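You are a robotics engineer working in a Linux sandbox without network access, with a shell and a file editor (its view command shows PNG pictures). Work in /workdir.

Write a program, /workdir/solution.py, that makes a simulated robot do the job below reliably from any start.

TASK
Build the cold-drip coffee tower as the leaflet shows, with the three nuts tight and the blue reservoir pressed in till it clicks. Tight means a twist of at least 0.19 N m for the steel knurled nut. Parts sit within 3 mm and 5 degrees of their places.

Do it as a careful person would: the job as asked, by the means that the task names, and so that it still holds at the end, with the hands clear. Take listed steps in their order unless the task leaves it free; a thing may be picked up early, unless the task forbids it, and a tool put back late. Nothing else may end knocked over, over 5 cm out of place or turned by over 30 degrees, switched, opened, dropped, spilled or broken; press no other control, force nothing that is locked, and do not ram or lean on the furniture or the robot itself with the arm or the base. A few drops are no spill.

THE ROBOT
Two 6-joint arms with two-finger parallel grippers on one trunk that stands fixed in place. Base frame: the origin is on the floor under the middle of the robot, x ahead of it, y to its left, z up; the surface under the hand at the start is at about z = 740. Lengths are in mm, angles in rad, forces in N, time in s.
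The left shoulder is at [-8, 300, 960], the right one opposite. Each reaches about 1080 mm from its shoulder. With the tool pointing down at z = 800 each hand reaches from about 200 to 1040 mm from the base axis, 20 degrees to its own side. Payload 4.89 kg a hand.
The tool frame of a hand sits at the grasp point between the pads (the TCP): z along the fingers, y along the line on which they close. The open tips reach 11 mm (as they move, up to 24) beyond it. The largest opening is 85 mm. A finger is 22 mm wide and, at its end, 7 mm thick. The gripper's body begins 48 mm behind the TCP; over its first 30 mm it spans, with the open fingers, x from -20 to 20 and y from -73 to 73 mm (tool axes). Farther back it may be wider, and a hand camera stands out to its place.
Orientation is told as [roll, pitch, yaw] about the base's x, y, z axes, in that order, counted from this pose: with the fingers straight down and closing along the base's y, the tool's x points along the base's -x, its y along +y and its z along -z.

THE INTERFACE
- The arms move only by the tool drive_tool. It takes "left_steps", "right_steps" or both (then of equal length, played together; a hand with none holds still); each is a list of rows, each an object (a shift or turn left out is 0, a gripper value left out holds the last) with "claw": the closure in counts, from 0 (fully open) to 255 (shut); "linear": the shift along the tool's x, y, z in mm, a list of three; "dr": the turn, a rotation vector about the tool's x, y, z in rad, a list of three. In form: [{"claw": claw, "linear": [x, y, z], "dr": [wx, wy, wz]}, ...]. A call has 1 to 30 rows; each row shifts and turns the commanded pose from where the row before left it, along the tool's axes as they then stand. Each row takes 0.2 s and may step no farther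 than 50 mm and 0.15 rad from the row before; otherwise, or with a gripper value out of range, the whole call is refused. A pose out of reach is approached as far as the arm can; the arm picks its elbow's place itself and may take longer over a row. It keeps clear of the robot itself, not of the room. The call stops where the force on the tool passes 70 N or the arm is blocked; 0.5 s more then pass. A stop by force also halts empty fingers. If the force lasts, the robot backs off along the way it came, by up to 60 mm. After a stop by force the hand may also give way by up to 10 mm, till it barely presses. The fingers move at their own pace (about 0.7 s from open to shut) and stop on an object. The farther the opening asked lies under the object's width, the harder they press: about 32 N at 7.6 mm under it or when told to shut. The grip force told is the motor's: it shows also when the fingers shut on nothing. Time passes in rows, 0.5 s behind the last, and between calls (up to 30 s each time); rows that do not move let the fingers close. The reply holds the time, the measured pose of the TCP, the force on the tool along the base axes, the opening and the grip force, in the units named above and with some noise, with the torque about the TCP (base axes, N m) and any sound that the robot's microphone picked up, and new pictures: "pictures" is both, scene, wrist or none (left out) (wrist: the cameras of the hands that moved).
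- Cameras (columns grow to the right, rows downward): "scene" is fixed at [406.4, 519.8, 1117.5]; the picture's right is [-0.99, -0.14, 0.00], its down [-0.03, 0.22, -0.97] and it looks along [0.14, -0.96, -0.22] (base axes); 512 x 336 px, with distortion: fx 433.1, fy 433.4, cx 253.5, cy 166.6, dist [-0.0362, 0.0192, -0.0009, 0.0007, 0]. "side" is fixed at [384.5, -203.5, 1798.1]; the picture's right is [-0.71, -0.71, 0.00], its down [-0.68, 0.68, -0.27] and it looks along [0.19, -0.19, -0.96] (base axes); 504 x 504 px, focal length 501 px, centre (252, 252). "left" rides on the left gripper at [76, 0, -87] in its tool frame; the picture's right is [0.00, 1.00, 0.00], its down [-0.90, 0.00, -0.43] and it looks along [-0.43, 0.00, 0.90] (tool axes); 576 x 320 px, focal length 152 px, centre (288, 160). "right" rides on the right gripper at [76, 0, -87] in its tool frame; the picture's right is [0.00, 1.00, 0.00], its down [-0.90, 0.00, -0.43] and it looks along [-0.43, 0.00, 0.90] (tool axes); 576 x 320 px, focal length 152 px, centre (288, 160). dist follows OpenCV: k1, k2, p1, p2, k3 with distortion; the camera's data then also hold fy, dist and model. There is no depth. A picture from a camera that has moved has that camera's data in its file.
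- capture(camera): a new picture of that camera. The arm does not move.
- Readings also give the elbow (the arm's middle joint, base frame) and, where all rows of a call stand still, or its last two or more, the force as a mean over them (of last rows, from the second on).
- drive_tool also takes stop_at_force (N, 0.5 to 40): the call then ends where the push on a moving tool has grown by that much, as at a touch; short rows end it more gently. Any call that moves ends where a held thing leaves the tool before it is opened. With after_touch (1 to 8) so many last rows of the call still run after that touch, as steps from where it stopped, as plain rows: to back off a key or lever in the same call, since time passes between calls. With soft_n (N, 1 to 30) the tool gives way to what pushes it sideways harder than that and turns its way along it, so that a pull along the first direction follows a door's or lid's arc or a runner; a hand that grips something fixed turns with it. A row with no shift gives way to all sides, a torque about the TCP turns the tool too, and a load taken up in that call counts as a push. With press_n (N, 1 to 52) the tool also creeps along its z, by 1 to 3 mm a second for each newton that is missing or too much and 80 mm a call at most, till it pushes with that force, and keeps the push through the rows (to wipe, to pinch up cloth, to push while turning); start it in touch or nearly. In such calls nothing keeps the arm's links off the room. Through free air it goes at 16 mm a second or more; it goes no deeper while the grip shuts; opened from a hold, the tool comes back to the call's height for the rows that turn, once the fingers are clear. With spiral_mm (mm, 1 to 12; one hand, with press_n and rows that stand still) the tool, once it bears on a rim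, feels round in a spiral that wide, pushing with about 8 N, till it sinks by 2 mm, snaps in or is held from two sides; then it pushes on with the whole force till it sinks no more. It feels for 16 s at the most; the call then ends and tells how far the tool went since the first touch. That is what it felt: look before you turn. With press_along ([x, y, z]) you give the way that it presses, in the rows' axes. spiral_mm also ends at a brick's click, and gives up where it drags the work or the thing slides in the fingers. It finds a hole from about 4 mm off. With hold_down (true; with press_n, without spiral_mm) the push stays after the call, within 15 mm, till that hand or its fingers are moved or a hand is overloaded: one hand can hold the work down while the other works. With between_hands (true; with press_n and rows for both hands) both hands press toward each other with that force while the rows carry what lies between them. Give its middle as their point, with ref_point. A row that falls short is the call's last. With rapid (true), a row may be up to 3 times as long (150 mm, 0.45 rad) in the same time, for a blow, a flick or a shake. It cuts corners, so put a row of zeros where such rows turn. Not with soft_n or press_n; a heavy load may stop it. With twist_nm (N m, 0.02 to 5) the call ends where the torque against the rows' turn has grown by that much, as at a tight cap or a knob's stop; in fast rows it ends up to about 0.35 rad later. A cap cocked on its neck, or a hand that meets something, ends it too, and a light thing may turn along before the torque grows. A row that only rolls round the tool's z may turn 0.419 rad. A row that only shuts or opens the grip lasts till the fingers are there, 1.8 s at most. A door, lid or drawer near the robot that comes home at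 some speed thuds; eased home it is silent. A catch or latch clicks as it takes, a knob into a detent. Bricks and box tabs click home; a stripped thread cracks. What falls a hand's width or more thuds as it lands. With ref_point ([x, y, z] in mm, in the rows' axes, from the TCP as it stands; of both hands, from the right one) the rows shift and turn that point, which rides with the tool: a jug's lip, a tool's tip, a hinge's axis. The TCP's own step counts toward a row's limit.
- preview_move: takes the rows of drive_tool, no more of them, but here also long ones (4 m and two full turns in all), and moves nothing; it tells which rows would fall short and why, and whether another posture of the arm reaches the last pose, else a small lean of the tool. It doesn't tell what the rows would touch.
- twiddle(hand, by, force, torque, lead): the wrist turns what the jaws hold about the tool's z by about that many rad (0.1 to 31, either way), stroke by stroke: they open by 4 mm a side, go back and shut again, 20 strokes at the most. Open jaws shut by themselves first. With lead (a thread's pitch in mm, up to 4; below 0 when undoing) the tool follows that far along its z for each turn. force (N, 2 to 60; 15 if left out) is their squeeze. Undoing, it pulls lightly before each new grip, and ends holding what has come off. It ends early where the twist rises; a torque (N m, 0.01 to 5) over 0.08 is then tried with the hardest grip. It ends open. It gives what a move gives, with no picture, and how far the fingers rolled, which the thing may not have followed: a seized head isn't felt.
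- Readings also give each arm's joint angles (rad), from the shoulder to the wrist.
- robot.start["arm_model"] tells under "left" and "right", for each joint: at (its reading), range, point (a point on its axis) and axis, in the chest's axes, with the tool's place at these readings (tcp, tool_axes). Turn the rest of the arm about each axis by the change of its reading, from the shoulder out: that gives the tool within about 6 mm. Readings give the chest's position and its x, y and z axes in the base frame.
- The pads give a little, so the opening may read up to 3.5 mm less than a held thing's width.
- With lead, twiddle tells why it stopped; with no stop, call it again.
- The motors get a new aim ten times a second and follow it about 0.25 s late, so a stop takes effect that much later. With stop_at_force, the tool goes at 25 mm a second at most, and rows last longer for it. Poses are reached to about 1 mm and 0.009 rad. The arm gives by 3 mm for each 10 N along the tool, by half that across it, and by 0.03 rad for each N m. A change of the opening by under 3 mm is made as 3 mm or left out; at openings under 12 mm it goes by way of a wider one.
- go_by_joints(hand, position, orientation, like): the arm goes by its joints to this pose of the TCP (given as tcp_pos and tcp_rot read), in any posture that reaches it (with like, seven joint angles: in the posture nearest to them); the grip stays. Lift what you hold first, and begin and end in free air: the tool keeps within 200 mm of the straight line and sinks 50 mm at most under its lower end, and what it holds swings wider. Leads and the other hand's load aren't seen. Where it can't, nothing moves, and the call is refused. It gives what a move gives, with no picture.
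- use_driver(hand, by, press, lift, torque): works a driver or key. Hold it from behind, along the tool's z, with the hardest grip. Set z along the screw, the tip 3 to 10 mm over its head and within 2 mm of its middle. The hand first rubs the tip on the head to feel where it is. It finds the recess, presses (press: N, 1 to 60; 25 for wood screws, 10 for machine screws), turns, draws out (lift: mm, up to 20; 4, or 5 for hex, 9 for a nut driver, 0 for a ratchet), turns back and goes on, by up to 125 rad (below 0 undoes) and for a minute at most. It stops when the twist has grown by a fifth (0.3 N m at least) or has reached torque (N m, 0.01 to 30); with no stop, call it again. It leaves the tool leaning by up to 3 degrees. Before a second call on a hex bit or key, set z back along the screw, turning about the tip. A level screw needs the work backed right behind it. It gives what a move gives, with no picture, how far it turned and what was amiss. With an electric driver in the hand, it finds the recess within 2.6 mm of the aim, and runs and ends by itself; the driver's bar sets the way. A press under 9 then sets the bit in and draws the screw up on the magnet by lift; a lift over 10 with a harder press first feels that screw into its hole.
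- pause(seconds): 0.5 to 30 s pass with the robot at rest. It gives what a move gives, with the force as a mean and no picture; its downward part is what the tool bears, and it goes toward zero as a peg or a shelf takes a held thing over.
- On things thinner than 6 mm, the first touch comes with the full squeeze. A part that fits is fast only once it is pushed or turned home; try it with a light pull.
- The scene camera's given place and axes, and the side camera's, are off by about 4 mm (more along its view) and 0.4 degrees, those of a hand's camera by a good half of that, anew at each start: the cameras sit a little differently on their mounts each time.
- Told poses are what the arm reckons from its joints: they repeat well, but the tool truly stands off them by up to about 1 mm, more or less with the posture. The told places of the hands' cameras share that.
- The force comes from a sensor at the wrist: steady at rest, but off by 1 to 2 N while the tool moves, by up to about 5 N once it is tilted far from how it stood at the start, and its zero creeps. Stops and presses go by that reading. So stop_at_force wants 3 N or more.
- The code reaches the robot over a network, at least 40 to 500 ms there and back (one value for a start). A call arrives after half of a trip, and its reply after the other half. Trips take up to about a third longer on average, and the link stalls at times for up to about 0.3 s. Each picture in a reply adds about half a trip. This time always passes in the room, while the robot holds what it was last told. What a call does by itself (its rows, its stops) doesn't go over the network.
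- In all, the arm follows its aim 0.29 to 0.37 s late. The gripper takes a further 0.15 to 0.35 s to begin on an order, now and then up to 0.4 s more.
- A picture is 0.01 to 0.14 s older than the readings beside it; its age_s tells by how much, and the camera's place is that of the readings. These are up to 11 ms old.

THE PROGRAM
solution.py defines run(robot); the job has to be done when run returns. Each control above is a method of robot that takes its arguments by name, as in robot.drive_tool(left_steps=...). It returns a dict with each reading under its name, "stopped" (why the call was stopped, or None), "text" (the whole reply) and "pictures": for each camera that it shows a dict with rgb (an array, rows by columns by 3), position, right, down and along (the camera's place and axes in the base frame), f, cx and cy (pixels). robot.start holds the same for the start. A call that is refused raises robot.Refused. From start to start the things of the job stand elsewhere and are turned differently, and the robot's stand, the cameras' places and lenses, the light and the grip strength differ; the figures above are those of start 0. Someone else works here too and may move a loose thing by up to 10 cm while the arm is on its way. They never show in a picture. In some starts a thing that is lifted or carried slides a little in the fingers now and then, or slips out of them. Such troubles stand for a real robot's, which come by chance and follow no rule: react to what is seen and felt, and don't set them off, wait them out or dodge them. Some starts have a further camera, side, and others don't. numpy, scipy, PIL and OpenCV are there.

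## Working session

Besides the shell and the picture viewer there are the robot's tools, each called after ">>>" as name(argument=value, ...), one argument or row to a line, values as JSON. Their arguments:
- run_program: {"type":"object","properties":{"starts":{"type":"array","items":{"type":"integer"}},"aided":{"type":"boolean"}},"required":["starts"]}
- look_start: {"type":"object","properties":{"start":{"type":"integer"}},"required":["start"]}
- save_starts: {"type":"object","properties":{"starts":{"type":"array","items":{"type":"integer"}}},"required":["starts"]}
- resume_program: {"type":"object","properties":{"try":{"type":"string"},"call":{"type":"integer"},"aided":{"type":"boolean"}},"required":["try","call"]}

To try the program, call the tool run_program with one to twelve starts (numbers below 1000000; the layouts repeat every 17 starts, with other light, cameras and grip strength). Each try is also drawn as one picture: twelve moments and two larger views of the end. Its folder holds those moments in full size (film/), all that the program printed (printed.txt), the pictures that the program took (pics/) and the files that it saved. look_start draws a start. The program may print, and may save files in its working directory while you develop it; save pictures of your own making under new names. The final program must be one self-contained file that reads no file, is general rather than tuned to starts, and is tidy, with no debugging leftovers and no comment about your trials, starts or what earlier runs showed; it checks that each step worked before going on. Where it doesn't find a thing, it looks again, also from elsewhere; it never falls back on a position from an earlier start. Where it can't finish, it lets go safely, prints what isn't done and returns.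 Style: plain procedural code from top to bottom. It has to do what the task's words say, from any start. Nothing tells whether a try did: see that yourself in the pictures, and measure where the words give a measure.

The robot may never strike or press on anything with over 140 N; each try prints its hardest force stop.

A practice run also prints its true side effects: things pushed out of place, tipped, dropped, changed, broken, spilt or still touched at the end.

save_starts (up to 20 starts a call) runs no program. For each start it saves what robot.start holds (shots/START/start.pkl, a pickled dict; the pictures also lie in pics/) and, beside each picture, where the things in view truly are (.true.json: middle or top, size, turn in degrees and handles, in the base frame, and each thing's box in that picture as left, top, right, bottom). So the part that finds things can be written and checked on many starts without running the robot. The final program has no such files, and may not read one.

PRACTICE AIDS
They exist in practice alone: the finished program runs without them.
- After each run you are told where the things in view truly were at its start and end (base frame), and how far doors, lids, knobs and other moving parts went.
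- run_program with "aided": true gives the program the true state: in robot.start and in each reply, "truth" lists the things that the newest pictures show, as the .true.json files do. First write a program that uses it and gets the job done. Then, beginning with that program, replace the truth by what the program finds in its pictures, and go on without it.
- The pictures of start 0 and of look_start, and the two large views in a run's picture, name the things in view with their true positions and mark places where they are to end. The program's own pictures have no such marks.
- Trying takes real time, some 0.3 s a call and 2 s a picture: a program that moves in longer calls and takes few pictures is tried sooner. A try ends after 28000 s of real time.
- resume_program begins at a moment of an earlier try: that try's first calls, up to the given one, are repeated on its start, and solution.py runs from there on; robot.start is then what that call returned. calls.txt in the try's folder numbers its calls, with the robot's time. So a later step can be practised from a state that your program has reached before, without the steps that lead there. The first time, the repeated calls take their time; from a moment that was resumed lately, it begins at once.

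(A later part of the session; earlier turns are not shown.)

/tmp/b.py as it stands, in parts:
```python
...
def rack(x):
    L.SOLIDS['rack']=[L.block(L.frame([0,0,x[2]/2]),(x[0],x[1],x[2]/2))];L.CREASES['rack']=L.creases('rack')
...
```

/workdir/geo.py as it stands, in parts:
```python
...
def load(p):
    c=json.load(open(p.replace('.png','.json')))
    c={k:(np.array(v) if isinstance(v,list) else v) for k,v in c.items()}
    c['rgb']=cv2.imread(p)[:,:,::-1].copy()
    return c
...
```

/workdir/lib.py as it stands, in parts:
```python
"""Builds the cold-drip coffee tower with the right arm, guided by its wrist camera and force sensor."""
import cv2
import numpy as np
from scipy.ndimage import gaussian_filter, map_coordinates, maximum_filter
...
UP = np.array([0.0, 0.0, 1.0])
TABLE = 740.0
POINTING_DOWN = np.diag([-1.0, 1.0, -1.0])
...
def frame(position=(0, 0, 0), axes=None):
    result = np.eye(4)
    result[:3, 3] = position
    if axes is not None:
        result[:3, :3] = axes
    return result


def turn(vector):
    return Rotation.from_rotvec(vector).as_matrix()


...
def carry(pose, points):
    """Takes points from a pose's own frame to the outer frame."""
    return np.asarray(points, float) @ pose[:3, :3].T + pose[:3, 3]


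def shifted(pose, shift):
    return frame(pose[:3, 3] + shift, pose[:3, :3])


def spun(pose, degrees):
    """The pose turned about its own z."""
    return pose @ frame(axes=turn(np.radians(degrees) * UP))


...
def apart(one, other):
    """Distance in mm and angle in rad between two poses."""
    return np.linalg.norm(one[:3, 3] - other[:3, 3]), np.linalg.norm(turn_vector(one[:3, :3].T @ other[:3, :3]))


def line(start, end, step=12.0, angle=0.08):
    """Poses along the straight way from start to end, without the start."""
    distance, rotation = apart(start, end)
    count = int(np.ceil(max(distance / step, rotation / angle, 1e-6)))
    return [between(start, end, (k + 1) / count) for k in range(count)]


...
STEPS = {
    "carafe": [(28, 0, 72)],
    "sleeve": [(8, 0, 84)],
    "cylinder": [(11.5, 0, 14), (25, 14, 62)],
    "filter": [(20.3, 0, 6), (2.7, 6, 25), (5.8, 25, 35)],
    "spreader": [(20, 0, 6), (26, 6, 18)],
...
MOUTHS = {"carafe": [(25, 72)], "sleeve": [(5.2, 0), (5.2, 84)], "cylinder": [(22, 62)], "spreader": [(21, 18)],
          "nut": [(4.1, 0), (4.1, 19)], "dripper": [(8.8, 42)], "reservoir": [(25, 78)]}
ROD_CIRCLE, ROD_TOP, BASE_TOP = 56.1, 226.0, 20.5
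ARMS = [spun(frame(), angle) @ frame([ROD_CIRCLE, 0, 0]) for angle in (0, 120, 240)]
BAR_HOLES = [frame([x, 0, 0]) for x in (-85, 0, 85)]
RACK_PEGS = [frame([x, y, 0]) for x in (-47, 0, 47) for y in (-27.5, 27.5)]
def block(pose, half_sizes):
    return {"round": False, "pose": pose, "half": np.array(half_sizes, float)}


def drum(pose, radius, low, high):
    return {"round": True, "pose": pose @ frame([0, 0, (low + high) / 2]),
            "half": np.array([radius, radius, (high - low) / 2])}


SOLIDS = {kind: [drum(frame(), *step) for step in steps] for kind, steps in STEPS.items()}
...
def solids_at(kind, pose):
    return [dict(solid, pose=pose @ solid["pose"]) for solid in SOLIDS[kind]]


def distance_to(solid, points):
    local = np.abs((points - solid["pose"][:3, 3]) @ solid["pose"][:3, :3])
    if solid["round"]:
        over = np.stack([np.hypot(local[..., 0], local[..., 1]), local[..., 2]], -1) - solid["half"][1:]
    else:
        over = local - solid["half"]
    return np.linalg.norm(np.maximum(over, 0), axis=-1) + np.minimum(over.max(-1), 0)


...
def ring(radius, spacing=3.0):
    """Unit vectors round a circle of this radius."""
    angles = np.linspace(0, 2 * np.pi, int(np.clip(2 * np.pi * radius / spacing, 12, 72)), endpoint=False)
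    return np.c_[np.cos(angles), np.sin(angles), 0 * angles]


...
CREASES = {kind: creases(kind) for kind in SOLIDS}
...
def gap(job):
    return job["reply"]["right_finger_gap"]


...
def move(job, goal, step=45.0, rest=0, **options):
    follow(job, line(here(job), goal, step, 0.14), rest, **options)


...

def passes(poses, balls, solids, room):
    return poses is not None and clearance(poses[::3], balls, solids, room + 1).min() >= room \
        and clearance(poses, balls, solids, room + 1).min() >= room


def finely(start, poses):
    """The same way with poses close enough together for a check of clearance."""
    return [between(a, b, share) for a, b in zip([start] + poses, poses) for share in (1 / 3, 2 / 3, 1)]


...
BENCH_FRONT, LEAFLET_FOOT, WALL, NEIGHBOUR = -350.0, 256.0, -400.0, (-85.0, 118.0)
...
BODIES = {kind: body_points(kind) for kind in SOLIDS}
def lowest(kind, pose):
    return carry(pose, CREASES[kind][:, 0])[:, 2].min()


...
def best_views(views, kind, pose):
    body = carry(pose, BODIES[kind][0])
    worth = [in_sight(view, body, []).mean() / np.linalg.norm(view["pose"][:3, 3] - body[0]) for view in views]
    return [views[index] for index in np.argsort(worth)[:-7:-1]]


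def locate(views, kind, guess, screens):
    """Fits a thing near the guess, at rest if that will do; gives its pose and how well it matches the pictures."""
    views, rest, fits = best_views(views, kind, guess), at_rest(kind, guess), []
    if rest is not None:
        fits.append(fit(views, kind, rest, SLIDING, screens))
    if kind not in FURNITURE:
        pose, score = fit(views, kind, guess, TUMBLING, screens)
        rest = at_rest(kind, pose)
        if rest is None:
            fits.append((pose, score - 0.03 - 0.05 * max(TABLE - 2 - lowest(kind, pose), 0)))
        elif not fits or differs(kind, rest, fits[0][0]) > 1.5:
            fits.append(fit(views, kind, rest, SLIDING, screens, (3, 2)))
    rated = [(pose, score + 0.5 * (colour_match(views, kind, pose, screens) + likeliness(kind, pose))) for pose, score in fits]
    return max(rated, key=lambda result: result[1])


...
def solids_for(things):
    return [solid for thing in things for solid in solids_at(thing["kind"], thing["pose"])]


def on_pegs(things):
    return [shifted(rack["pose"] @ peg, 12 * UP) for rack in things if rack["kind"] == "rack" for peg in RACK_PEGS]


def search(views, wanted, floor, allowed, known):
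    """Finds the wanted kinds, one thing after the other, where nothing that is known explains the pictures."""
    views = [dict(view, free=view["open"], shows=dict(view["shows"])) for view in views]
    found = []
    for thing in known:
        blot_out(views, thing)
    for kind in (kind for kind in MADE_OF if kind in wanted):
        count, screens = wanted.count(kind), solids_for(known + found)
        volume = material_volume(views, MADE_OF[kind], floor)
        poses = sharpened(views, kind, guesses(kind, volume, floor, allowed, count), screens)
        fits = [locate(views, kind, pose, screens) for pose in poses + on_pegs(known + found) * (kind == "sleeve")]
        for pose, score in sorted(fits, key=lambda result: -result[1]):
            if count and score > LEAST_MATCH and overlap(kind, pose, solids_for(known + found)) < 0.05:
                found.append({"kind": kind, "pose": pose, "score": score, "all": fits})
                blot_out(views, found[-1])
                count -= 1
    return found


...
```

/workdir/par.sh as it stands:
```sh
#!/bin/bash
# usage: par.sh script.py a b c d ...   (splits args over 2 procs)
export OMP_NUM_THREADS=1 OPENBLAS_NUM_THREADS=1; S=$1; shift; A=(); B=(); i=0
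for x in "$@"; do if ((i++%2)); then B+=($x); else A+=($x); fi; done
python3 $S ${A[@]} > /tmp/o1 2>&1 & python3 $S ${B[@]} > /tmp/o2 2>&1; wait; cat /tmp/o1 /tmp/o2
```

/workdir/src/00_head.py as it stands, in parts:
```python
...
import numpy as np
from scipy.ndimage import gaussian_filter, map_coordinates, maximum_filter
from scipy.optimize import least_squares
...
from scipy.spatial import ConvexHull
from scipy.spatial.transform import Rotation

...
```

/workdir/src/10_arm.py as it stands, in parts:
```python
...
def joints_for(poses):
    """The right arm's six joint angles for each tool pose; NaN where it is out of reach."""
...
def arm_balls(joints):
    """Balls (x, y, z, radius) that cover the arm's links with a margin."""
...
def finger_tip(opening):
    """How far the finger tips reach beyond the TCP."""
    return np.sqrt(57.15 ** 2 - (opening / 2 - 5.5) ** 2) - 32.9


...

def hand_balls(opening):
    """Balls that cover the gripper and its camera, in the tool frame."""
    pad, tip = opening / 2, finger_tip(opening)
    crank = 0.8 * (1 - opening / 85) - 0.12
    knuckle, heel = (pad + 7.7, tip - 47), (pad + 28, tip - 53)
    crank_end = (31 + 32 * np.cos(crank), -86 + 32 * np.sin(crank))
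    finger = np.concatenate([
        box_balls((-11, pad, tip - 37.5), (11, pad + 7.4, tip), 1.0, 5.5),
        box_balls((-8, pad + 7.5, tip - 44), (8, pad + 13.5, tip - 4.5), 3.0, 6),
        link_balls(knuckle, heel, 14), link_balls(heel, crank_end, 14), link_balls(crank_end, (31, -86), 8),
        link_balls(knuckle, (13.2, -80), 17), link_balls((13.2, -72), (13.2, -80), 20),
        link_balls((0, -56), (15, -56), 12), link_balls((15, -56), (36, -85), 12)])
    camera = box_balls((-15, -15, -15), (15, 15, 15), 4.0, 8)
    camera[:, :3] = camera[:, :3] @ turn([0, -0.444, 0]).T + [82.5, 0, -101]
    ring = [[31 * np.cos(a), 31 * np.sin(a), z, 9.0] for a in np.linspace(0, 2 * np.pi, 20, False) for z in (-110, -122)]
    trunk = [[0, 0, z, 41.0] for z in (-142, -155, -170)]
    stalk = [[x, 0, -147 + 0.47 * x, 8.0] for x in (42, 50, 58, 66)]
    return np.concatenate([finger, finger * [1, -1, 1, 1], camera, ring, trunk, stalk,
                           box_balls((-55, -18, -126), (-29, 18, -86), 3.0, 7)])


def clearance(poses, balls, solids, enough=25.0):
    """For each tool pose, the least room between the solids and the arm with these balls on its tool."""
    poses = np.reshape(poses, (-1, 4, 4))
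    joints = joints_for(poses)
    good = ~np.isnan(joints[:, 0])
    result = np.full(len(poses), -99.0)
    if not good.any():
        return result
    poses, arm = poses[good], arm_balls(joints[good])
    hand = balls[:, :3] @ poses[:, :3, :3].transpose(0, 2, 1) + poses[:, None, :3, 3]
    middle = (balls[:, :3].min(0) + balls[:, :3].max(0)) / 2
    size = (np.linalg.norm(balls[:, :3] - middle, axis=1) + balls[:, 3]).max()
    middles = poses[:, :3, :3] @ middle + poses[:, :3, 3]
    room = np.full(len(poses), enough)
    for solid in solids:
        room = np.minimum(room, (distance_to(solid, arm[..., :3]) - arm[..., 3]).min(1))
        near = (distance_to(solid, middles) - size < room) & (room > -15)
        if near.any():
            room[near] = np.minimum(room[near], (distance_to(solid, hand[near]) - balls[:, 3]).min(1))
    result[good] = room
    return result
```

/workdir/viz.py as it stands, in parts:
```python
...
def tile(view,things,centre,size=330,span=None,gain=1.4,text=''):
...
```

```bash
cd /workdir && python3 - <<'E'
p='src/00_head.py';s=open(p).read()
s=s.replace('import cv2\n','from functools import lru_cache\n\nimport cv2\n');open(p,'w').write(s)
p='src/05_parts.py';s=open(p).read()
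s=s.replace('''        over = np.stack([np.hypot(local[..., 0], local[..., 1]), local[..., 2]], -1) - solid["half"][1:]
''','''        radial = np.hypot(local[..., 0], local[..., 1])
        over = np.stack([np.maximum(radial - solid["half"][1], solid["bore"] - radial), local[..., 2] - solid["half"][2]], -1)
''')
s=s.replace('''def drum(pose, radius, low, high):
    return {"round": True, "pose": pose @ frame([0, 0, (low + high) / 2]),''','''def drum(pose, radius, low, high, bore=-np.inf):
    return {"round": True, "pose": pose @ frame([0, 0, (low + high) / 2]), "bore": bore,''')
open(p,'w').write(s)
p='src/10_arm.py';s=open(p).read()
s=s.replace('def hand_balls(opening):','@lru_cache(maxsize=64)\ndef hand_balls(opening):');open(p,'w').write(s)
p='src/25_route.py';s=open(p).read()
a=s.index('def passes');b=s.index('def finely');s=s[:a]+s[b:]
open(p,'w').write(s)
p='src/35_find.py';s=open(p).read()
s=s.replace('''            fits.append((pose, score - 0.03 - 0.05 * max(TABLE - 2 - lowest(kind, pose), 0)))''',
'''            doubt = 0.25 if abs(pose[2, 2]) > 0.98 else 0.06
            fits.append((pose, score - doubt - 0.05 * max(TABLE - 2 - lowest(kind, pose), 0)))''')
s=s.replace('''    body = carry(pose, BODIES[kind][0])
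    return np.mean(np.min(''','''    body = BODIES[kind][0]
    body = carry(pose, body[body[:, 2] > SPIGOTS.get(kind, 0)])
    return np.mean(np.min(''')
s=s.replace('''def on_pegs(things):
    return [shifted(rack["pose"] @ peg, 12 * UP) for rack in things if rack["kind"] == "rack" for peg in RACK_PEGS]
''','''def in_holders(kind, things):
    """The poses in which the rack or the bar would hold a kind of thing."""
    holder, places, height = ("rack", RACK_PEGS, 12) if kind == "sleeve" else ("bar", BAR_HOLES, 26 - SPIGOTS.get(kind, 0))
    return [shifted(thing["pose"] @ place, height * UP) for thing in things for place in places
            if thing["kind"] == holder and (kind == "sleeve" or kind in SPIGOTS)]
''')
s=s.replace('poses + on_pegs(known + found) * (kind == "sleeve")','poses + in_holders(kind, known + found)')
open(p,'w').write(s)
p='src/05_parts.py';s=open(p).read()
s=s.replace('ROD_CIRCLE, ROD_TOP,','SPIGOTS = {"cylinder": 14, "dripper": 22, "reservoir": 12}\nROD_CIRCLE, ROD_TOP,');open(p,'w').write(s)
E
cat > src/40_world.py <<'E'


# ---------------------------------------------------------------- what stands where

SAFE_HEIGHT = TABLE + 112
ROBOT_BODY = [block(frame([0, 0, 400]), (180, 600, 400)), block(frame([0, 0, 950]), (190, 250, 200))]


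def bench_top(tower):
    return block(shifted(frame(tower[:3, 3]), [150, 0, -100]), (510, 900, 100))


def room_solids(tower):
    """The walls, the leaflet, the next kit and the robot's body."""
    foot = tower[:3, 3]
    leaflet = frame(foot + [LEAFLET_FOOT, -170, 0], turn([0, 0.465, 0])) @ frame([22, 0, 155])
    return ROBOT_BODY + [block(frame(foot + [0, WALL - 100, 260]), (2000, 100, 1000)),
                         block(frame(foot + [500, 0, 260]), (100, 2000, 1000)), block(leaflet, (22, 215, 160)),
                         block(frame(foot + [NEIGHBOUR[0] + 260, NEIGHBOUR[1] + 300, 0]), (260, 300, 170))]


def surroundings(job, without):
    """The solids round a thing: those that are known exactly, and those that need more room."""
    tower = job["things"][0]["pose"]
    firm, loose = [bench_top(tower)], room_solids(tower)
    for thing in job["things"]:
        if thing is not without and thing.get("placed") and thing["kind"] == "cylinder":
            firm.append(drum(thing["pose"], *STEPS["cylinder"][1], bore=MOUTHS["cylinder"][0][0] + 2))
        elif thing is not without:
            (firm if thing.get("placed") or thing["kind"] in ("plate", "bar") else loose).extend(solids_for([thing]))
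    return firm, loose


def solids_of(job):
    """What is kept clear of on the way: the room, the tower, and all the space that loose things may fill."""
    tower = job["things"][0]["pose"]
    return room_solids(tower) + [shifted_solid(bench_top(tower), (SAFE_HEIGHT - 14 - TABLE) * UP)] \
        + solids_for([thing for thing in job["things"] if thing.get("placed")])


def shifted_solid(solid, shift):
    return dict(solid, pose=shifted(solid["pose"], shift))


def screens_of(job, without):
    return solids_for([thing for thing in job["things"] if thing is not without])


def skin_points(kind):
    if kind not in STEPS:
        return CREASES[kind][::2, 0]
    return np.concatenate([radius * ring(radius, 9) + z * UP for radius, low, high in STEPS[kind]
                           for z in np.linspace(low, high, int((high - low) / 12) + 2)])


def loaded_balls(opening, kind=None, pose_in_tool=None):
    """Balls that cover the hand and what it holds."""
    if kind is None:
        return hand_balls(round(opening))
    points = carry(pose_in_tool, skin_points(kind))
    return np.concatenate([hand_balls(round(opening)), np.c_[points, np.ones(len(points))]])


def carried_balls(job):
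    held = job["held"]
    return loaded_balls(min(gap(job), 85), *([held["kind"], held["in_tool"]] if held else []))


def rise_to_safety(tool, balls):
    """How far the tool has to rise till all of it is above the loose things."""
    return max(SAFE_HEIGHT - (carry(tool, balls[:, :3])[:, 2] - balls[:, 3]).min(), 0)
E
cat > src/50_plan.py <<'E'


# ---------------------------------------------------------------- choosing grips

HANDLES = {"carafe": [0], "sleeve": [0], "cylinder": [1], "filter": [2, 0], "spreader": [1], "nut": [1], "dripper": [2],
           "reservoir": [1], "cover": [2, 1]}
LEANS = [sign * lean for lean in (0, 15, 30, 38, 46, 56, 70, 90, 110, 130, 150, 180) for sign in (1, -1)][1:-1]
WIDER_TO_TAKE, WIDER_TO_LET_GO = 13.0, 6.0
LEAST_ROOM, AMPLE_ROOM = 5.0, 10.0


def pinch_faces(kind):
    """Where the pads can pinch a kind of thing: the width there, the points that they may touch, the tool's yaws."""
    if kind == "plate":
        x, z = np.meshgrid(np.arange(30, 56.5, 1.0), np.arange(0, 12.5, 1.0))
        return [(26.6, np.c_[x.ravel(), 0 * x.ravel(), z.ravel()], (0, 180), [[x, 0, 6] for x in (45, 51)])]
    return [(2 * radius, np.outer(np.arange(low, high + 0.1, 0.5), UP), (0,),
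             np.outer(np.linspace(high - 5, low + 5, int(np.ceil((high - low - 10) / 11)) + 1), UP))
            for radius, low, high in (STEPS[kind][index] for index in HANDLES[kind])]


@lru_cache(maxsize=None)
def grips_for(kind):
    """The ways to hold a kind of thing, as tool poses in its own frame, the best first."""
    grips = []
    for number, (width, face, yaws, spots) in enumerate(pinch_faces(kind)):
        tip, balls = finger_tip(width), hand_balls(round(width + 4))
        on_pad = [(0, 5.5), (0, 8.5), (0, 12), (0, 19)] + [(side, 14) for side in (-6, 6) if kind == "carafe"]
        for axes, lean in ((tool_axes(yaw, lean), lean) for yaw in yaws for lean in LEANS):
            tools = []
            for spot, (side, depth) in ((spot, place) for spot in spots for place in on_pad):
                tool = frame(spot - axes @ [side, 0, tip - depth], axes)
                local = carry(np.linalg.inv(tool), face)
                touched = local[(np.abs(local[:, 0]) < 10) & (local[:, 2] < tip - 1) & (local[:, 2] > tip - 36)]
                room = min((distance_to(solid, carry(tool, balls[:, :3])) - balls[:, 3]).min() for solid in SOLIDS[kind])
                if len(touched) > 8 and room > 1.2 and all(apart(tool, other)[0] > 2.5 for other in tools):
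                    tools.append(tool)
                    length = np.linalg.norm(np.ptp(touched, axis=0))
                    cost = 0.025 * abs(lean) + 0.15 * max(20 - length, 0) + 0.12 * abs(depth - 15) + 0.015 * spot[2] \
                        + 0.1 * abs(side) + 2 * number
                    grips.append({"tool": tool, "width": width, "lean": lean, "cost": cost})
    return sorted(grips, key=lambda grip: grip["cost"])


def same_poses(kind, pose):
    """The poses in which a thing looks the same as in this one."""
    poses = [spun(pose, angle) for angle in range(0, 360, 15 if kind in STEPS else 120)]
    if kind == "sleeve" and pose[2, 2] < 0.9:
        poses += [pose @ frame([0, 0, STEPS[kind][0][2]], POINTING_DOWN) for pose in poses]
    return np.array(poses)


def room_for(tools, opening, world):
    balls = hand_balls(round(min(opening, 85)))
    return np.minimum(clearance(tools, balls, world[0], AMPLE_ROOM - 3.5) + 3.5, clearance(tools, balls, world[1], AMPLE_ROOM))


def way_out(tool, back, rise):
    """Poses from the tool's pose on: first back along the fingers, then straight up."""
    drawn_back = shifted(tool, -back * tool[:3, 2])
    return [tool] + line(tool, drawn_back, 8)[:int(back)] + line(drawn_back, shifted(drawn_back, rise * UP), 10)


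def best_hold(kind, pose, grip, wider, world, least_rise=0.0):
    """The best pose of the tool for this grip on a thing, with a clear way to it from above; None if there is none."""
    poses = same_poses(kind, pose)
    tools, width = poses @ grip["tool"], grip["width"]
    joints = joints_for(tools)
    strain = 0.25 * np.abs(joints[:, 5]) + 0.6 * np.abs(joints[:, 4] - 1.5) + 4 * np.maximum(np.abs(joints[:, 5]) - 2.6, 0)
    rooms = np.where(tools[:, 2, 2] < 0.3, room_for(tools, width + wider, world), -99)
    open_hand, best = hand_balls(round(min(width + wider, 85))), None
    for index in np.argsort(np.nan_to_num(strain, nan=99) - rooms)[:5]:
        if rooms[index] < LEAST_ROOM or (best and best["worth"] >= rooms[index] - strain[index]):
            break
        tool = tools[index]
        rise = max(rise_to_safety(tool, loaded_balls(width, kind, np.linalg.inv(grip["tool"]))), least_rise)
        for back in (0, 30):
            way = way_out(tool, back, rise)
            if clearance(way, open_hand, solids_at(kind, pose)).min() > 1.0:
                closed = room_for(way_out(tool, 0, rise), width, world).min()
                room = min(room_for(way, width + wider, world).min(), closed)
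                if room >= LEAST_ROOM and (not best or room - strain[index] > best["worth"]):
                    best = {"pose": poses[index], "back": back, "rise": rise, "room": room, "worth": room - strain[index]}
                break
    return best


def plan_move(kind, take, put):
    """The best grip that works at both ends of a move. Each end gives the hold for a grip, or None."""
    best = None
    for grip in grips_for(kind):
        if best and best["worth"] > 2 * AMPLE_ROOM - grip["cost"] - 1.0:
            break
        end = put(grip)
        start = end and (not best or end["worth"] + AMPLE_ROOM - grip["cost"] > best["worth"]) and take(grip)
        if start and (not best or start["worth"] + end["worth"] - grip["cost"] > best["worth"]):
            best = {"grip": grip, "take": start, "put": end, "worth": start["worth"] + end["worth"] - grip["cost"]}
    return best


def holds_at(kind, pose, wider, world, least_rise=0.0):
    """A function that gives the best hold of each grip on a thing at this pose, and remembers it."""
    known = {}

    def hold(grip):
        if id(grip) not in known:
            tilt = np.degrees(np.arccos(np.clip(pose[2, 2], -1, 1)))
            hopeless = kind != "sleeve" and abs(abs(grip["lean"]) - tilt) > 100
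            known[id(grip)] = None if hopeless else best_hold(kind, pose, grip, wider, world, least_rise)
        return known[id(grip)]
    return hold
E
cat > tplan.py <<'E'
from viz import *
import time
from lib import *
PLAN=[('carafe',None,14,7)]+[('sleeve',a,20.5,205.5) for a in range(3)]+[('plate',None,104.5,121.5),('cylinder',None,102.5,14),('filter',None,120,45),('spreader',None,158.5,6)]+[('sleeve',a,116.5,109.5) for a in range(3)]+[('plate',None,200.5,25.5)]+[('nut',a,212.5,13.5) for a in range(3)]+[('dripper',None,190.5,22),('reservoir',None,220.5,12),('cover',None,292.5,6)]
for s in map(int,sys.argv[1:]):
    F=pickle.load(open(f'data/found{s}.pkl','rb'));th=[dict(kind=k,pose=p) for k,p in F];th[0]['placed']=True;job={'things':th};T=th[0]['pose'];txt='';t0=time.time()
    for kind,a,z,entry in PLAN:
        seat=shifted(T@(ARMS[a] if a is not None else frame()),z*UP);res=[];t=time.time()
        for x in [x for x in th if x['kind']==kind and not x.get('placed')]:
            w=surroundings(job,x)
            p=plan_move(kind,holds_at(kind,x['pose'],WIDER_TO_TAKE,w),holds_at(kind,seat,WIDER_TO_LET_GO,w,entry+15 if kind!='carafe' else 230));res.append((p['worth'] if p else -99,x,p))
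            if p and p['worth']>14: break
        _,x,p=max(res,key=lambda r:r[0])
        if p: txt+=f" {kind[:3]} {p['grip']['lean']}:{p['take']['room']:.0f}/{p['put']['room']:.0f}"+('b' if p['take']['back'] else '')
        else: txt+=f" {kind.upper()} NONE"
        if time.time()-t>8: txt+=f"({time.time()-t:.0f}s)"
        x['pose']=seat;x['placed']=True
    print(s,f'{time.time()-t0:.0f}s',txt,flush=True)
E
./mk && python3 -c "
from lib import *
import time
for k in list(HANDLES)+['plate']:
    t=time.time();print(k,len(grips_for(k)),round(time.time()-t,1),end='; ')" && timeout 500 ./par.sh tplan.py 0 1
```

```text
carafe 680 0.5; sleeve 658 0.4; cylinder 413 0.2; filter 156 0.1; spreader 88 0.0; nut 88 0.0; dripper 174 0.1; reservoir 515 0.3; cover 94 0.1; plate 230 0.2; 0 173s  car 0:10/7 sle -46:10/8(18s) sle 38:10/8(14s) sle 38:10/8(21s) PLATE NONE cyl 0:10/10 FILTER NONE spr 15:9/5 sle 0:10/8(24s) sle 0:10/8(24s) sle 15:10/8(32s) PLATE NONE nut 0:10/10 nut 0:10/10 nut 15:7/10 dri 30:10/9 res 56:10/10 cov 0:10/10
1 223s  car 0:10/7 sle -46:10/8(22s) sle 38:10/7(31s) sle 38:10/8(38s) PLATE NONE cyl 15:10/10 FILTER NONE spr 15:9/5 sle -30:10/8(35s) sle -15:10/8(28s) sle 30:10/8(34s) PLATE NONE nut 0:10/10 nut 0:10/10 nut 15:10/10 dri 30:10/9 res 38:10/10b cov 0:10/10
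```

```bash
cd /workdir && python3 - <<'E'
p='src/00_head.py';s=open(p).read()
s=s.replace('from scipy.spatial.transform','from scipy.spatial.distance import cdist\nfrom scipy.spatial.transform').replace('gaussian_filter, map_coordinates, maximum_filter','gaussian_filter, map_coordinates');open(p,'w').write(s)
p='src/10_arm.py';s=open(p).read()
a=s.index('    middle = (balls[:, :3].min(0)');b=s.index('    result[good] = room')
s=s[:a]+'''    middle = (balls[:, :3].min(0) + balls[:, :3].max(0)) / 2
    size = (np.linalg.norm(balls[:, :3] - middle, axis=1) + balls[:, 3]).max()
    middles = poses[:, :3, :3] @ middle + poses[:, :3, 3]
    all_balls = np.concatenate([hand, arm[..., :3]], 1)
    low, high = all_balls.min(1), all_balls.max(1)
    radii = np.r_[balls[:, 3], arm[0, :, 3]]
    room = np.full(len(poses), enough)
    for solid in solids:
        centre, extent = solid["pose"][:3, 3], np.abs(solid["pose"][:3, :3]) @ solid["half"]
        near = (np.abs(all_balls - centre) - extent).max(2) - radii < np.where(room > -10, room, -1e3)[:, None]
        if near.any():
            gaps = distance_to(solid, all_balls[near]) - np.broadcast_to(radii, near.shape)[near]
            np.minimum.at(room, np.nonzero(near)[0], gaps)
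'''+s[b:]
open('/tmp/alt.py','w').write(s)
s=open(p).read()
a=s.index('    poses, arm = poses[good]');b=s.index('    result[good] = room')
s=s[:a]+'''    poses = poses[good]
    hand = balls[:, :3] @ poses[:, :3, :3].transpose(0, 2, 1) + poses[:, None, :3, 3]
    arm = arm_balls(joints[good])
    radii = np.tile(np.r_[balls[:, 3], arm[0, :, 3]], len(poses))
    centres = np.concatenate([hand, arm[..., :3]], 1).reshape(-1, 3)
    lows, highs = centres.T - radii - enough, centres.T + radii + enough
    lowest_corner, highest_corner = lows.min(1), highs.max(1)
    gaps = np.full(len(radii), enough)
    for solid in solids:
        extent = np.abs(solid["pose"][:3, :3]) @ solid["half"]
        low, high = solid["pose"][:3, 3] - extent, solid["pose"][:3, 3] + extent
        if (low < highest_corner).all() and (high > lowest_corner).all():
            near = np.nonzero(((lows < high[:, None]) & (highs > low[:, None])).all(0))[0]
            if len(near):
                gaps[near] = np.minimum(gaps[near], distance_to(solid, centres[near]) - radii[near])
    room = gaps.reshape(len(poses), -1).min(1)
'''+s[b:]
s=s.replace("lows, highs = centres.T - radii - enough, centres.T + radii + enough","lows, highs = (np.ascontiguousarray(centres.T + sign * (radii + enough), np.float32) for sign in (-1, 1))")
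s=s.replace("((lows < high[:, None]) & (highs > low[:, None])).all(0)","((lows < np.float32(high)[:, None]) & (highs > np.float32(low)[:, None])).all(0)")
open(p,'w').write(s)
p='src/00_head.py';s=open(p).read()
s=s.replace('from scipy.spatial.distance import cdist\n','');open(p,'w').write(s)
p='src/50_plan.py';s=open(p).read()
s=s.replace("[[x, 0, 6] for x in (45, 51)])]","[[x, 0, z] for x in (44, 50) for z in (8, 10, 12, 14)])]")
s=s.replace("np.linspace(high - 5, low + 5, int(np.ceil((high - low - 10) / 11)) + 1)","np.linspace(high - 3.5, low + 5, int(np.ceil((high - low - 8.5) / 13)) + 1)")
s=s.replace("[(0, 5.5), (0, 8.5), (0, 12), (0, 19)]","[(0, 5.5), (0, 9), (0, 15)]").replace("(side, 14)","(side, 15)")
s=s.replace("> 2.5 for other in tools","> 1.5 for other in tools")
s=s.replace("""        if best and best["worth"] > 2 * AMPLE_ROOM - grip["cost"] - 1.0:""","""        if best and grip["cost"] > best["grip"]["cost"] + 0.5 * (2 * AMPLE_ROOM - best["take"]["room"] - best["put"]["room"]):""")
open(p,'w').write(s)
p='tplan.py';s=open(p).read()
s=s.replace("t=time.time()\n","t=time.time();put=holds_at(kind,seat,4 if kind=='filter' else 6,surroundings(job,None),entry+15 if kind!='carafe' else 230)\n")
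s=s.replace("holds_at(kind,seat,WIDER_TO_LET_GO,w,entry+15 if kind!='carafe' else 230)","put").replace(">14","> 11")
open(p,'w').write(s)
E
./mk && timeout 500 ./par.sh tplan.py 0 1
```

```text
0 24s  car 0:10/7 sle -56:10/8 sle 38:10/8 sle 38:10/8 pla -15:10/10 cyl 0:10/10 fil 0:10/5 spr 15:10/6 sle 0:10/8 sle 0:10/8 sle 15:10/8 pla 0:10/10 nut 0:10/10 nut 0:10/10 nut 30:9/9 dri 30:10/10 res 56:10/10 cov 0:10/10
1 25s  car 0:10/7 sle 38:10/8 sle 38:9/8 sle 38:10/8 pla -15:10/10 cyl 15:10/10 FILTER NONE spr 15:10/6 sle -15:10/8 sle -15:10/8 sle 30:10/8 pla 0:10/10 nut 0:10/10 nut 0:10/10 nut 15:10/10 dri 30:10/10 res 56:10/10b cov 0:10/10
```

```bash
cd /workdir && python3 - <<'E'
p='src/10_arm.py';s=open(p).read()
s=s.replace("trunk = [[0, 0, z, 41.0] for z in (-142, -155, -170)]","trunk = [[0, 0, z, 41.0] for z in (-142, -155, -170)] + [[0, 0, -69, 20.0], [0, 0, -90, 27.0], [0, 0, -115, 36.0]]")
open(p,'w').write(s)
E
./mk && ./par.sh tfind.py 16 3 4 7 8 11 | cut -c1-330; timeout 500 ./par.sh tplan.py $(seq 1 16)
```

```text
16 24s 21  res 1.10/0.94 t90 z0; dri 0.67/1.14 e27; sle 1.13/1.00; sle 1.10/1.00; sle 1.06/1.00; sle 0.99/1.00; sle 0.98/1.00; sle 0.96/1.00; car 0.92/0.80; nut 0.83/0.84 e170;
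4 20s 21  res 0.91/0.89 t147 z-0; sle 1.15/1.12; sle 1.13/1.12; sle 1.07/1.12; sle 1.04/1.12; sle 1.01/1.12; sle 0.92/1.12; cyl 0.88/0.71 e3; nut 1.07/0.75 e173;
8 19s 21  rac 0.83/0.57; res 0.98/0.93 t90 z0; spr 0.73/0.65; dri 0.90/0.82; sle 0.93/0.89; sle 0.90/0.89; sle 0.85/0.89; sle 0.84/0.89; sle 0.83/0.89; sle 0.83/0.89; car 0.71/0.63; cyl 0.77/0.57; fil 0.79/0.34; nut 0.94/0.80; nut 0.71/0.80 e92; nut 0.40/0.80 e19;
3 23s 21  rac 0.85/0.55; res 0.87/0.86 t69 z-1; dri 0.92/0.89 e3; sle 0.97/0.91; sle 0.91/0.91; sle 0.89/0.91; sle 0.88/0.91; sle 0.86/0.91; sle 0.86/0.91 e3; car 0.73/0.59; cyl 0.60/0.51; fil 0.83/0.38; nut 0.85/0.73; nut 0.85/0.73 e103; nut 0.80/0.73;
7 21s 21  res 1.12/1.04 t90 z0; sle 1.13/1.05; sle 1.11/1.05; sle 1.05/1.05; sle 1.03/1.05; sle 1.00/1.05; sle 0.90/1.05; nut 0.97/0.75 e63;
11 20s 21  res 0.96/0.84 t18 z8; sle 1.17/1.04; sle 1.13/1.04; sle 1.12/1.04; sle 1.08/1.04; sle 1.05/1.04; sle 1.03/1.04; car 0.78/0.63; nut 1.01/0.71 e207;
1 23s  car 0:10/7 sle 38:10/8 sle 38:9/8 sle 38:10/8 pla -15:10/10 cyl 15:10/9 FILTER NONE spr 15:10/6 sle -15:10/8 sle -15:10/8 sle 30:10/8 pla 0:10/10 nut 0:10/10 nut 0:10/10 nut 15:10/10 dri 30:10/10 res 56:10/10b cov 0:10/10
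3 20s  car 0:10/7 sle 38:10/8 sle 38:10/8 sle 38:10/8 pla -15:10/10 cyl 0:10/10 fil 0:10/5 spr -30:8/5 sle 30:10/8 sle 30:10/8 sle 15:10/8 pla 0:10/10 nut 0:10/10 nut 0:10/10 nut 15:10/10 dri 15:10/9 res 15:10/10 cov 15:10/10
5 21s  car 0:10/7 sle 38:10/8 sle 38:10/8 sle 38:10/8 pla 30:8/10 cyl 15:10/9 fil 0:10/5 spr 30:8/5 sle 38:10/8 sle 15:10/8 sle 30:10/8 pla 0:10/10 nut 0:10/10 nut 0:10/10 nut 15:10/10 dri 30:10/10 RESERVOIR NONE cov 0:10/10
7 21s  car 0:10/7 sle -46:10/8 sle 38:10/8 sle 38:10/8 pla -15:10/10 cyl 0:10/10 fil 0:10/5 spr -30:8/5 sle 15:10/8 sle 0:10/8 sle 0:10/7 pla -15:10/10 nut 0:10/10 nut 0:10/10 nut 0:10/10 dri 30:10/10 res 90:10/10 cov 0:10/10
9 24s  car 0:10/7 sle 38:10/8 sle 38:10/8 sle 38:9/8 pla -30:8/10 cyl 15:10/9 fil 0:10/5 spr -30:8/5 sle -15:10/8 sle -15:10/8 sle -15:10/8 pla 0:10/10 nut -15:10/10 nut 0:10/10 nut 30:9/9 dri 15:10/9 res 70:10/10 cov -15:10/10
11 23s  car 0:10/7 sle 38:10/8 sle 38:10/8 sle 38:10/8 pla -15:10/10 CYLINDER NONE fil 0:10/5 spr 0:10/7 sle 15:10/8 sle 15:10/8 sle -15:10/8 pla 0:10/10 nut 0:10/10 nut 0:10/10 nut 30:9/9 dri 15:10/9 res 15:10/10b cov 0:10/10
13 27s  CARAFE NONE sle 38:10/7 sle 38:10/8 sle 38:10/8 pla -15:10/10 cyl 15:10/10 FILTER NONE spr 0:10/7 sle 0:10/7 sle -15:10/8 sle 0:10/8 pla -15:10/10 nut 0:10/10 NUT NONE NUT NONE dri 30:10/10 res -90:10/10 cov 0:10/10
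15 26s  car 0:10/7 sle 38:10/8 sle 38:10/8 sle 38:10/8 pla -15:10/10 cyl 0:10/10 fil 0:10/5 spr -30:7/5 sle 15:10/8 sle 30:10/8 sle 30:10/8 pla 0:10/10 nut 0:10/10 nut 0:10/10 nut 30:9/9 dri 30:10/10 res 90:9/10b cov 15:10/10
2 28s  car 0:10/7 sle 38:10/8 sle 38:10/8 sle 38:10/8 pla -15:10/10 cyl 0:10/10 fil 0:10/5 spr -30:8/5 sle 30:10/8 sle 30:10/8 sle 15:10/8 pla 0:9/10 nut 0:10/10 nut 15:10/10 nut -30:9/9 DRIPPER NONE res 90:6/10 cov 0:10/10
4 23s  car 0:10/7 sle -56:10/8 sle 38:10/8 sle 38:10/8 pla -15:8/10 CYLINDER NONE FILTER NONE spr 15:10/6 sle -30:10/8 sle -30:10/8 sle -15:10/8 pla 0:10/10 nut -15:10/10 nut 0:10/10 nut 0:10/10 dri 38:10/9 RESERVOIR NONE cov 15:10/10
6 22s  car 0:10/7 sle 38:10/8 sle 38:10/8 sle 38:10/8 pla -15:10/10 cyl 0:10/10 fil 0:10/5 spr -30:8/5 sle -30:10/8 sle 30:10/8 sle 30:10/8 pla 0:10/10 nut 0:10/10 nut 0:10/10 nut 38:8/8 dri 15:10/9 res 70:10/10 cov 0:10/10
8 21s  car 0:10/7 sle -56:10/8 sle 38:10/8 sle 38:10/8 pla -15:10/10 cyl 0:10/10 fil 0:10/5 spr 0:10/7 sle 15:10/8 sle 0:10/8 sle 0:10/8 pla -15:10/10 nut 0:10/10 nut 0:10/10 nut 0:10/10 dri 30:10/10 res 70:10/10 cov 15:10/10
10 23s  car 0:10/7 sle 38:10/8 sle 38:10/8 sle 38:10/8 pla -15:10/10 cyl 0:10/10 fil 0:10/5 spr 0:10/7 sle 30:10/8 sle 15:10/8 sle 30:10/8 pla 0:10/10 nut 0:10/10 nut 30:9/9 NUT NONE dri 15:10/9 res 90:10/10 cov 0:10/10
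12 23s  car 0:10/7 sle 38:10/8 sle 38:10/8 sle 38:10/8 pla -15:10/10 cyl 0:10/10 fil 0:10/5 spr -30:8/5 sle 15:10/8 sle 46:10/8 sle 15:10/8 pla 0:10/10 nut 0:10/10 nut 0:10/10 nut -30:9/9 dri 0:10/10 res 90:10/10 cov 15:10/10
14 23s  car 0:10/7 sle -56:10/8 sle 38:10/8 sle 38:10/8 pla -15:9/10 cyl 0:10/10 FILTER NONE spr 0:10/7 sle 0:10/8 sle 0:10/7 sle -15:10/8 pla 0:10/10 nut 0:10/10 nut 15:10/10 nut 15:10/10 dri 30:10/10 res -90:10/10 cov 0:10/10
16 23s  CARAFE NONE sle 38:10/8 sle 38:10/8 sle -56:10/8 pla -15:10/10 cyl 0:10/10 fil 0:10/5 spr 15:10/6 sle -15:10/8 sle -15:10/8 sle 0:10/7 pla 0:10/10 nut 0:10/10 nut 0:10/10 nut 30:9/9 dri 30:10/10 res -70:10/10 cov 0:10/10
```

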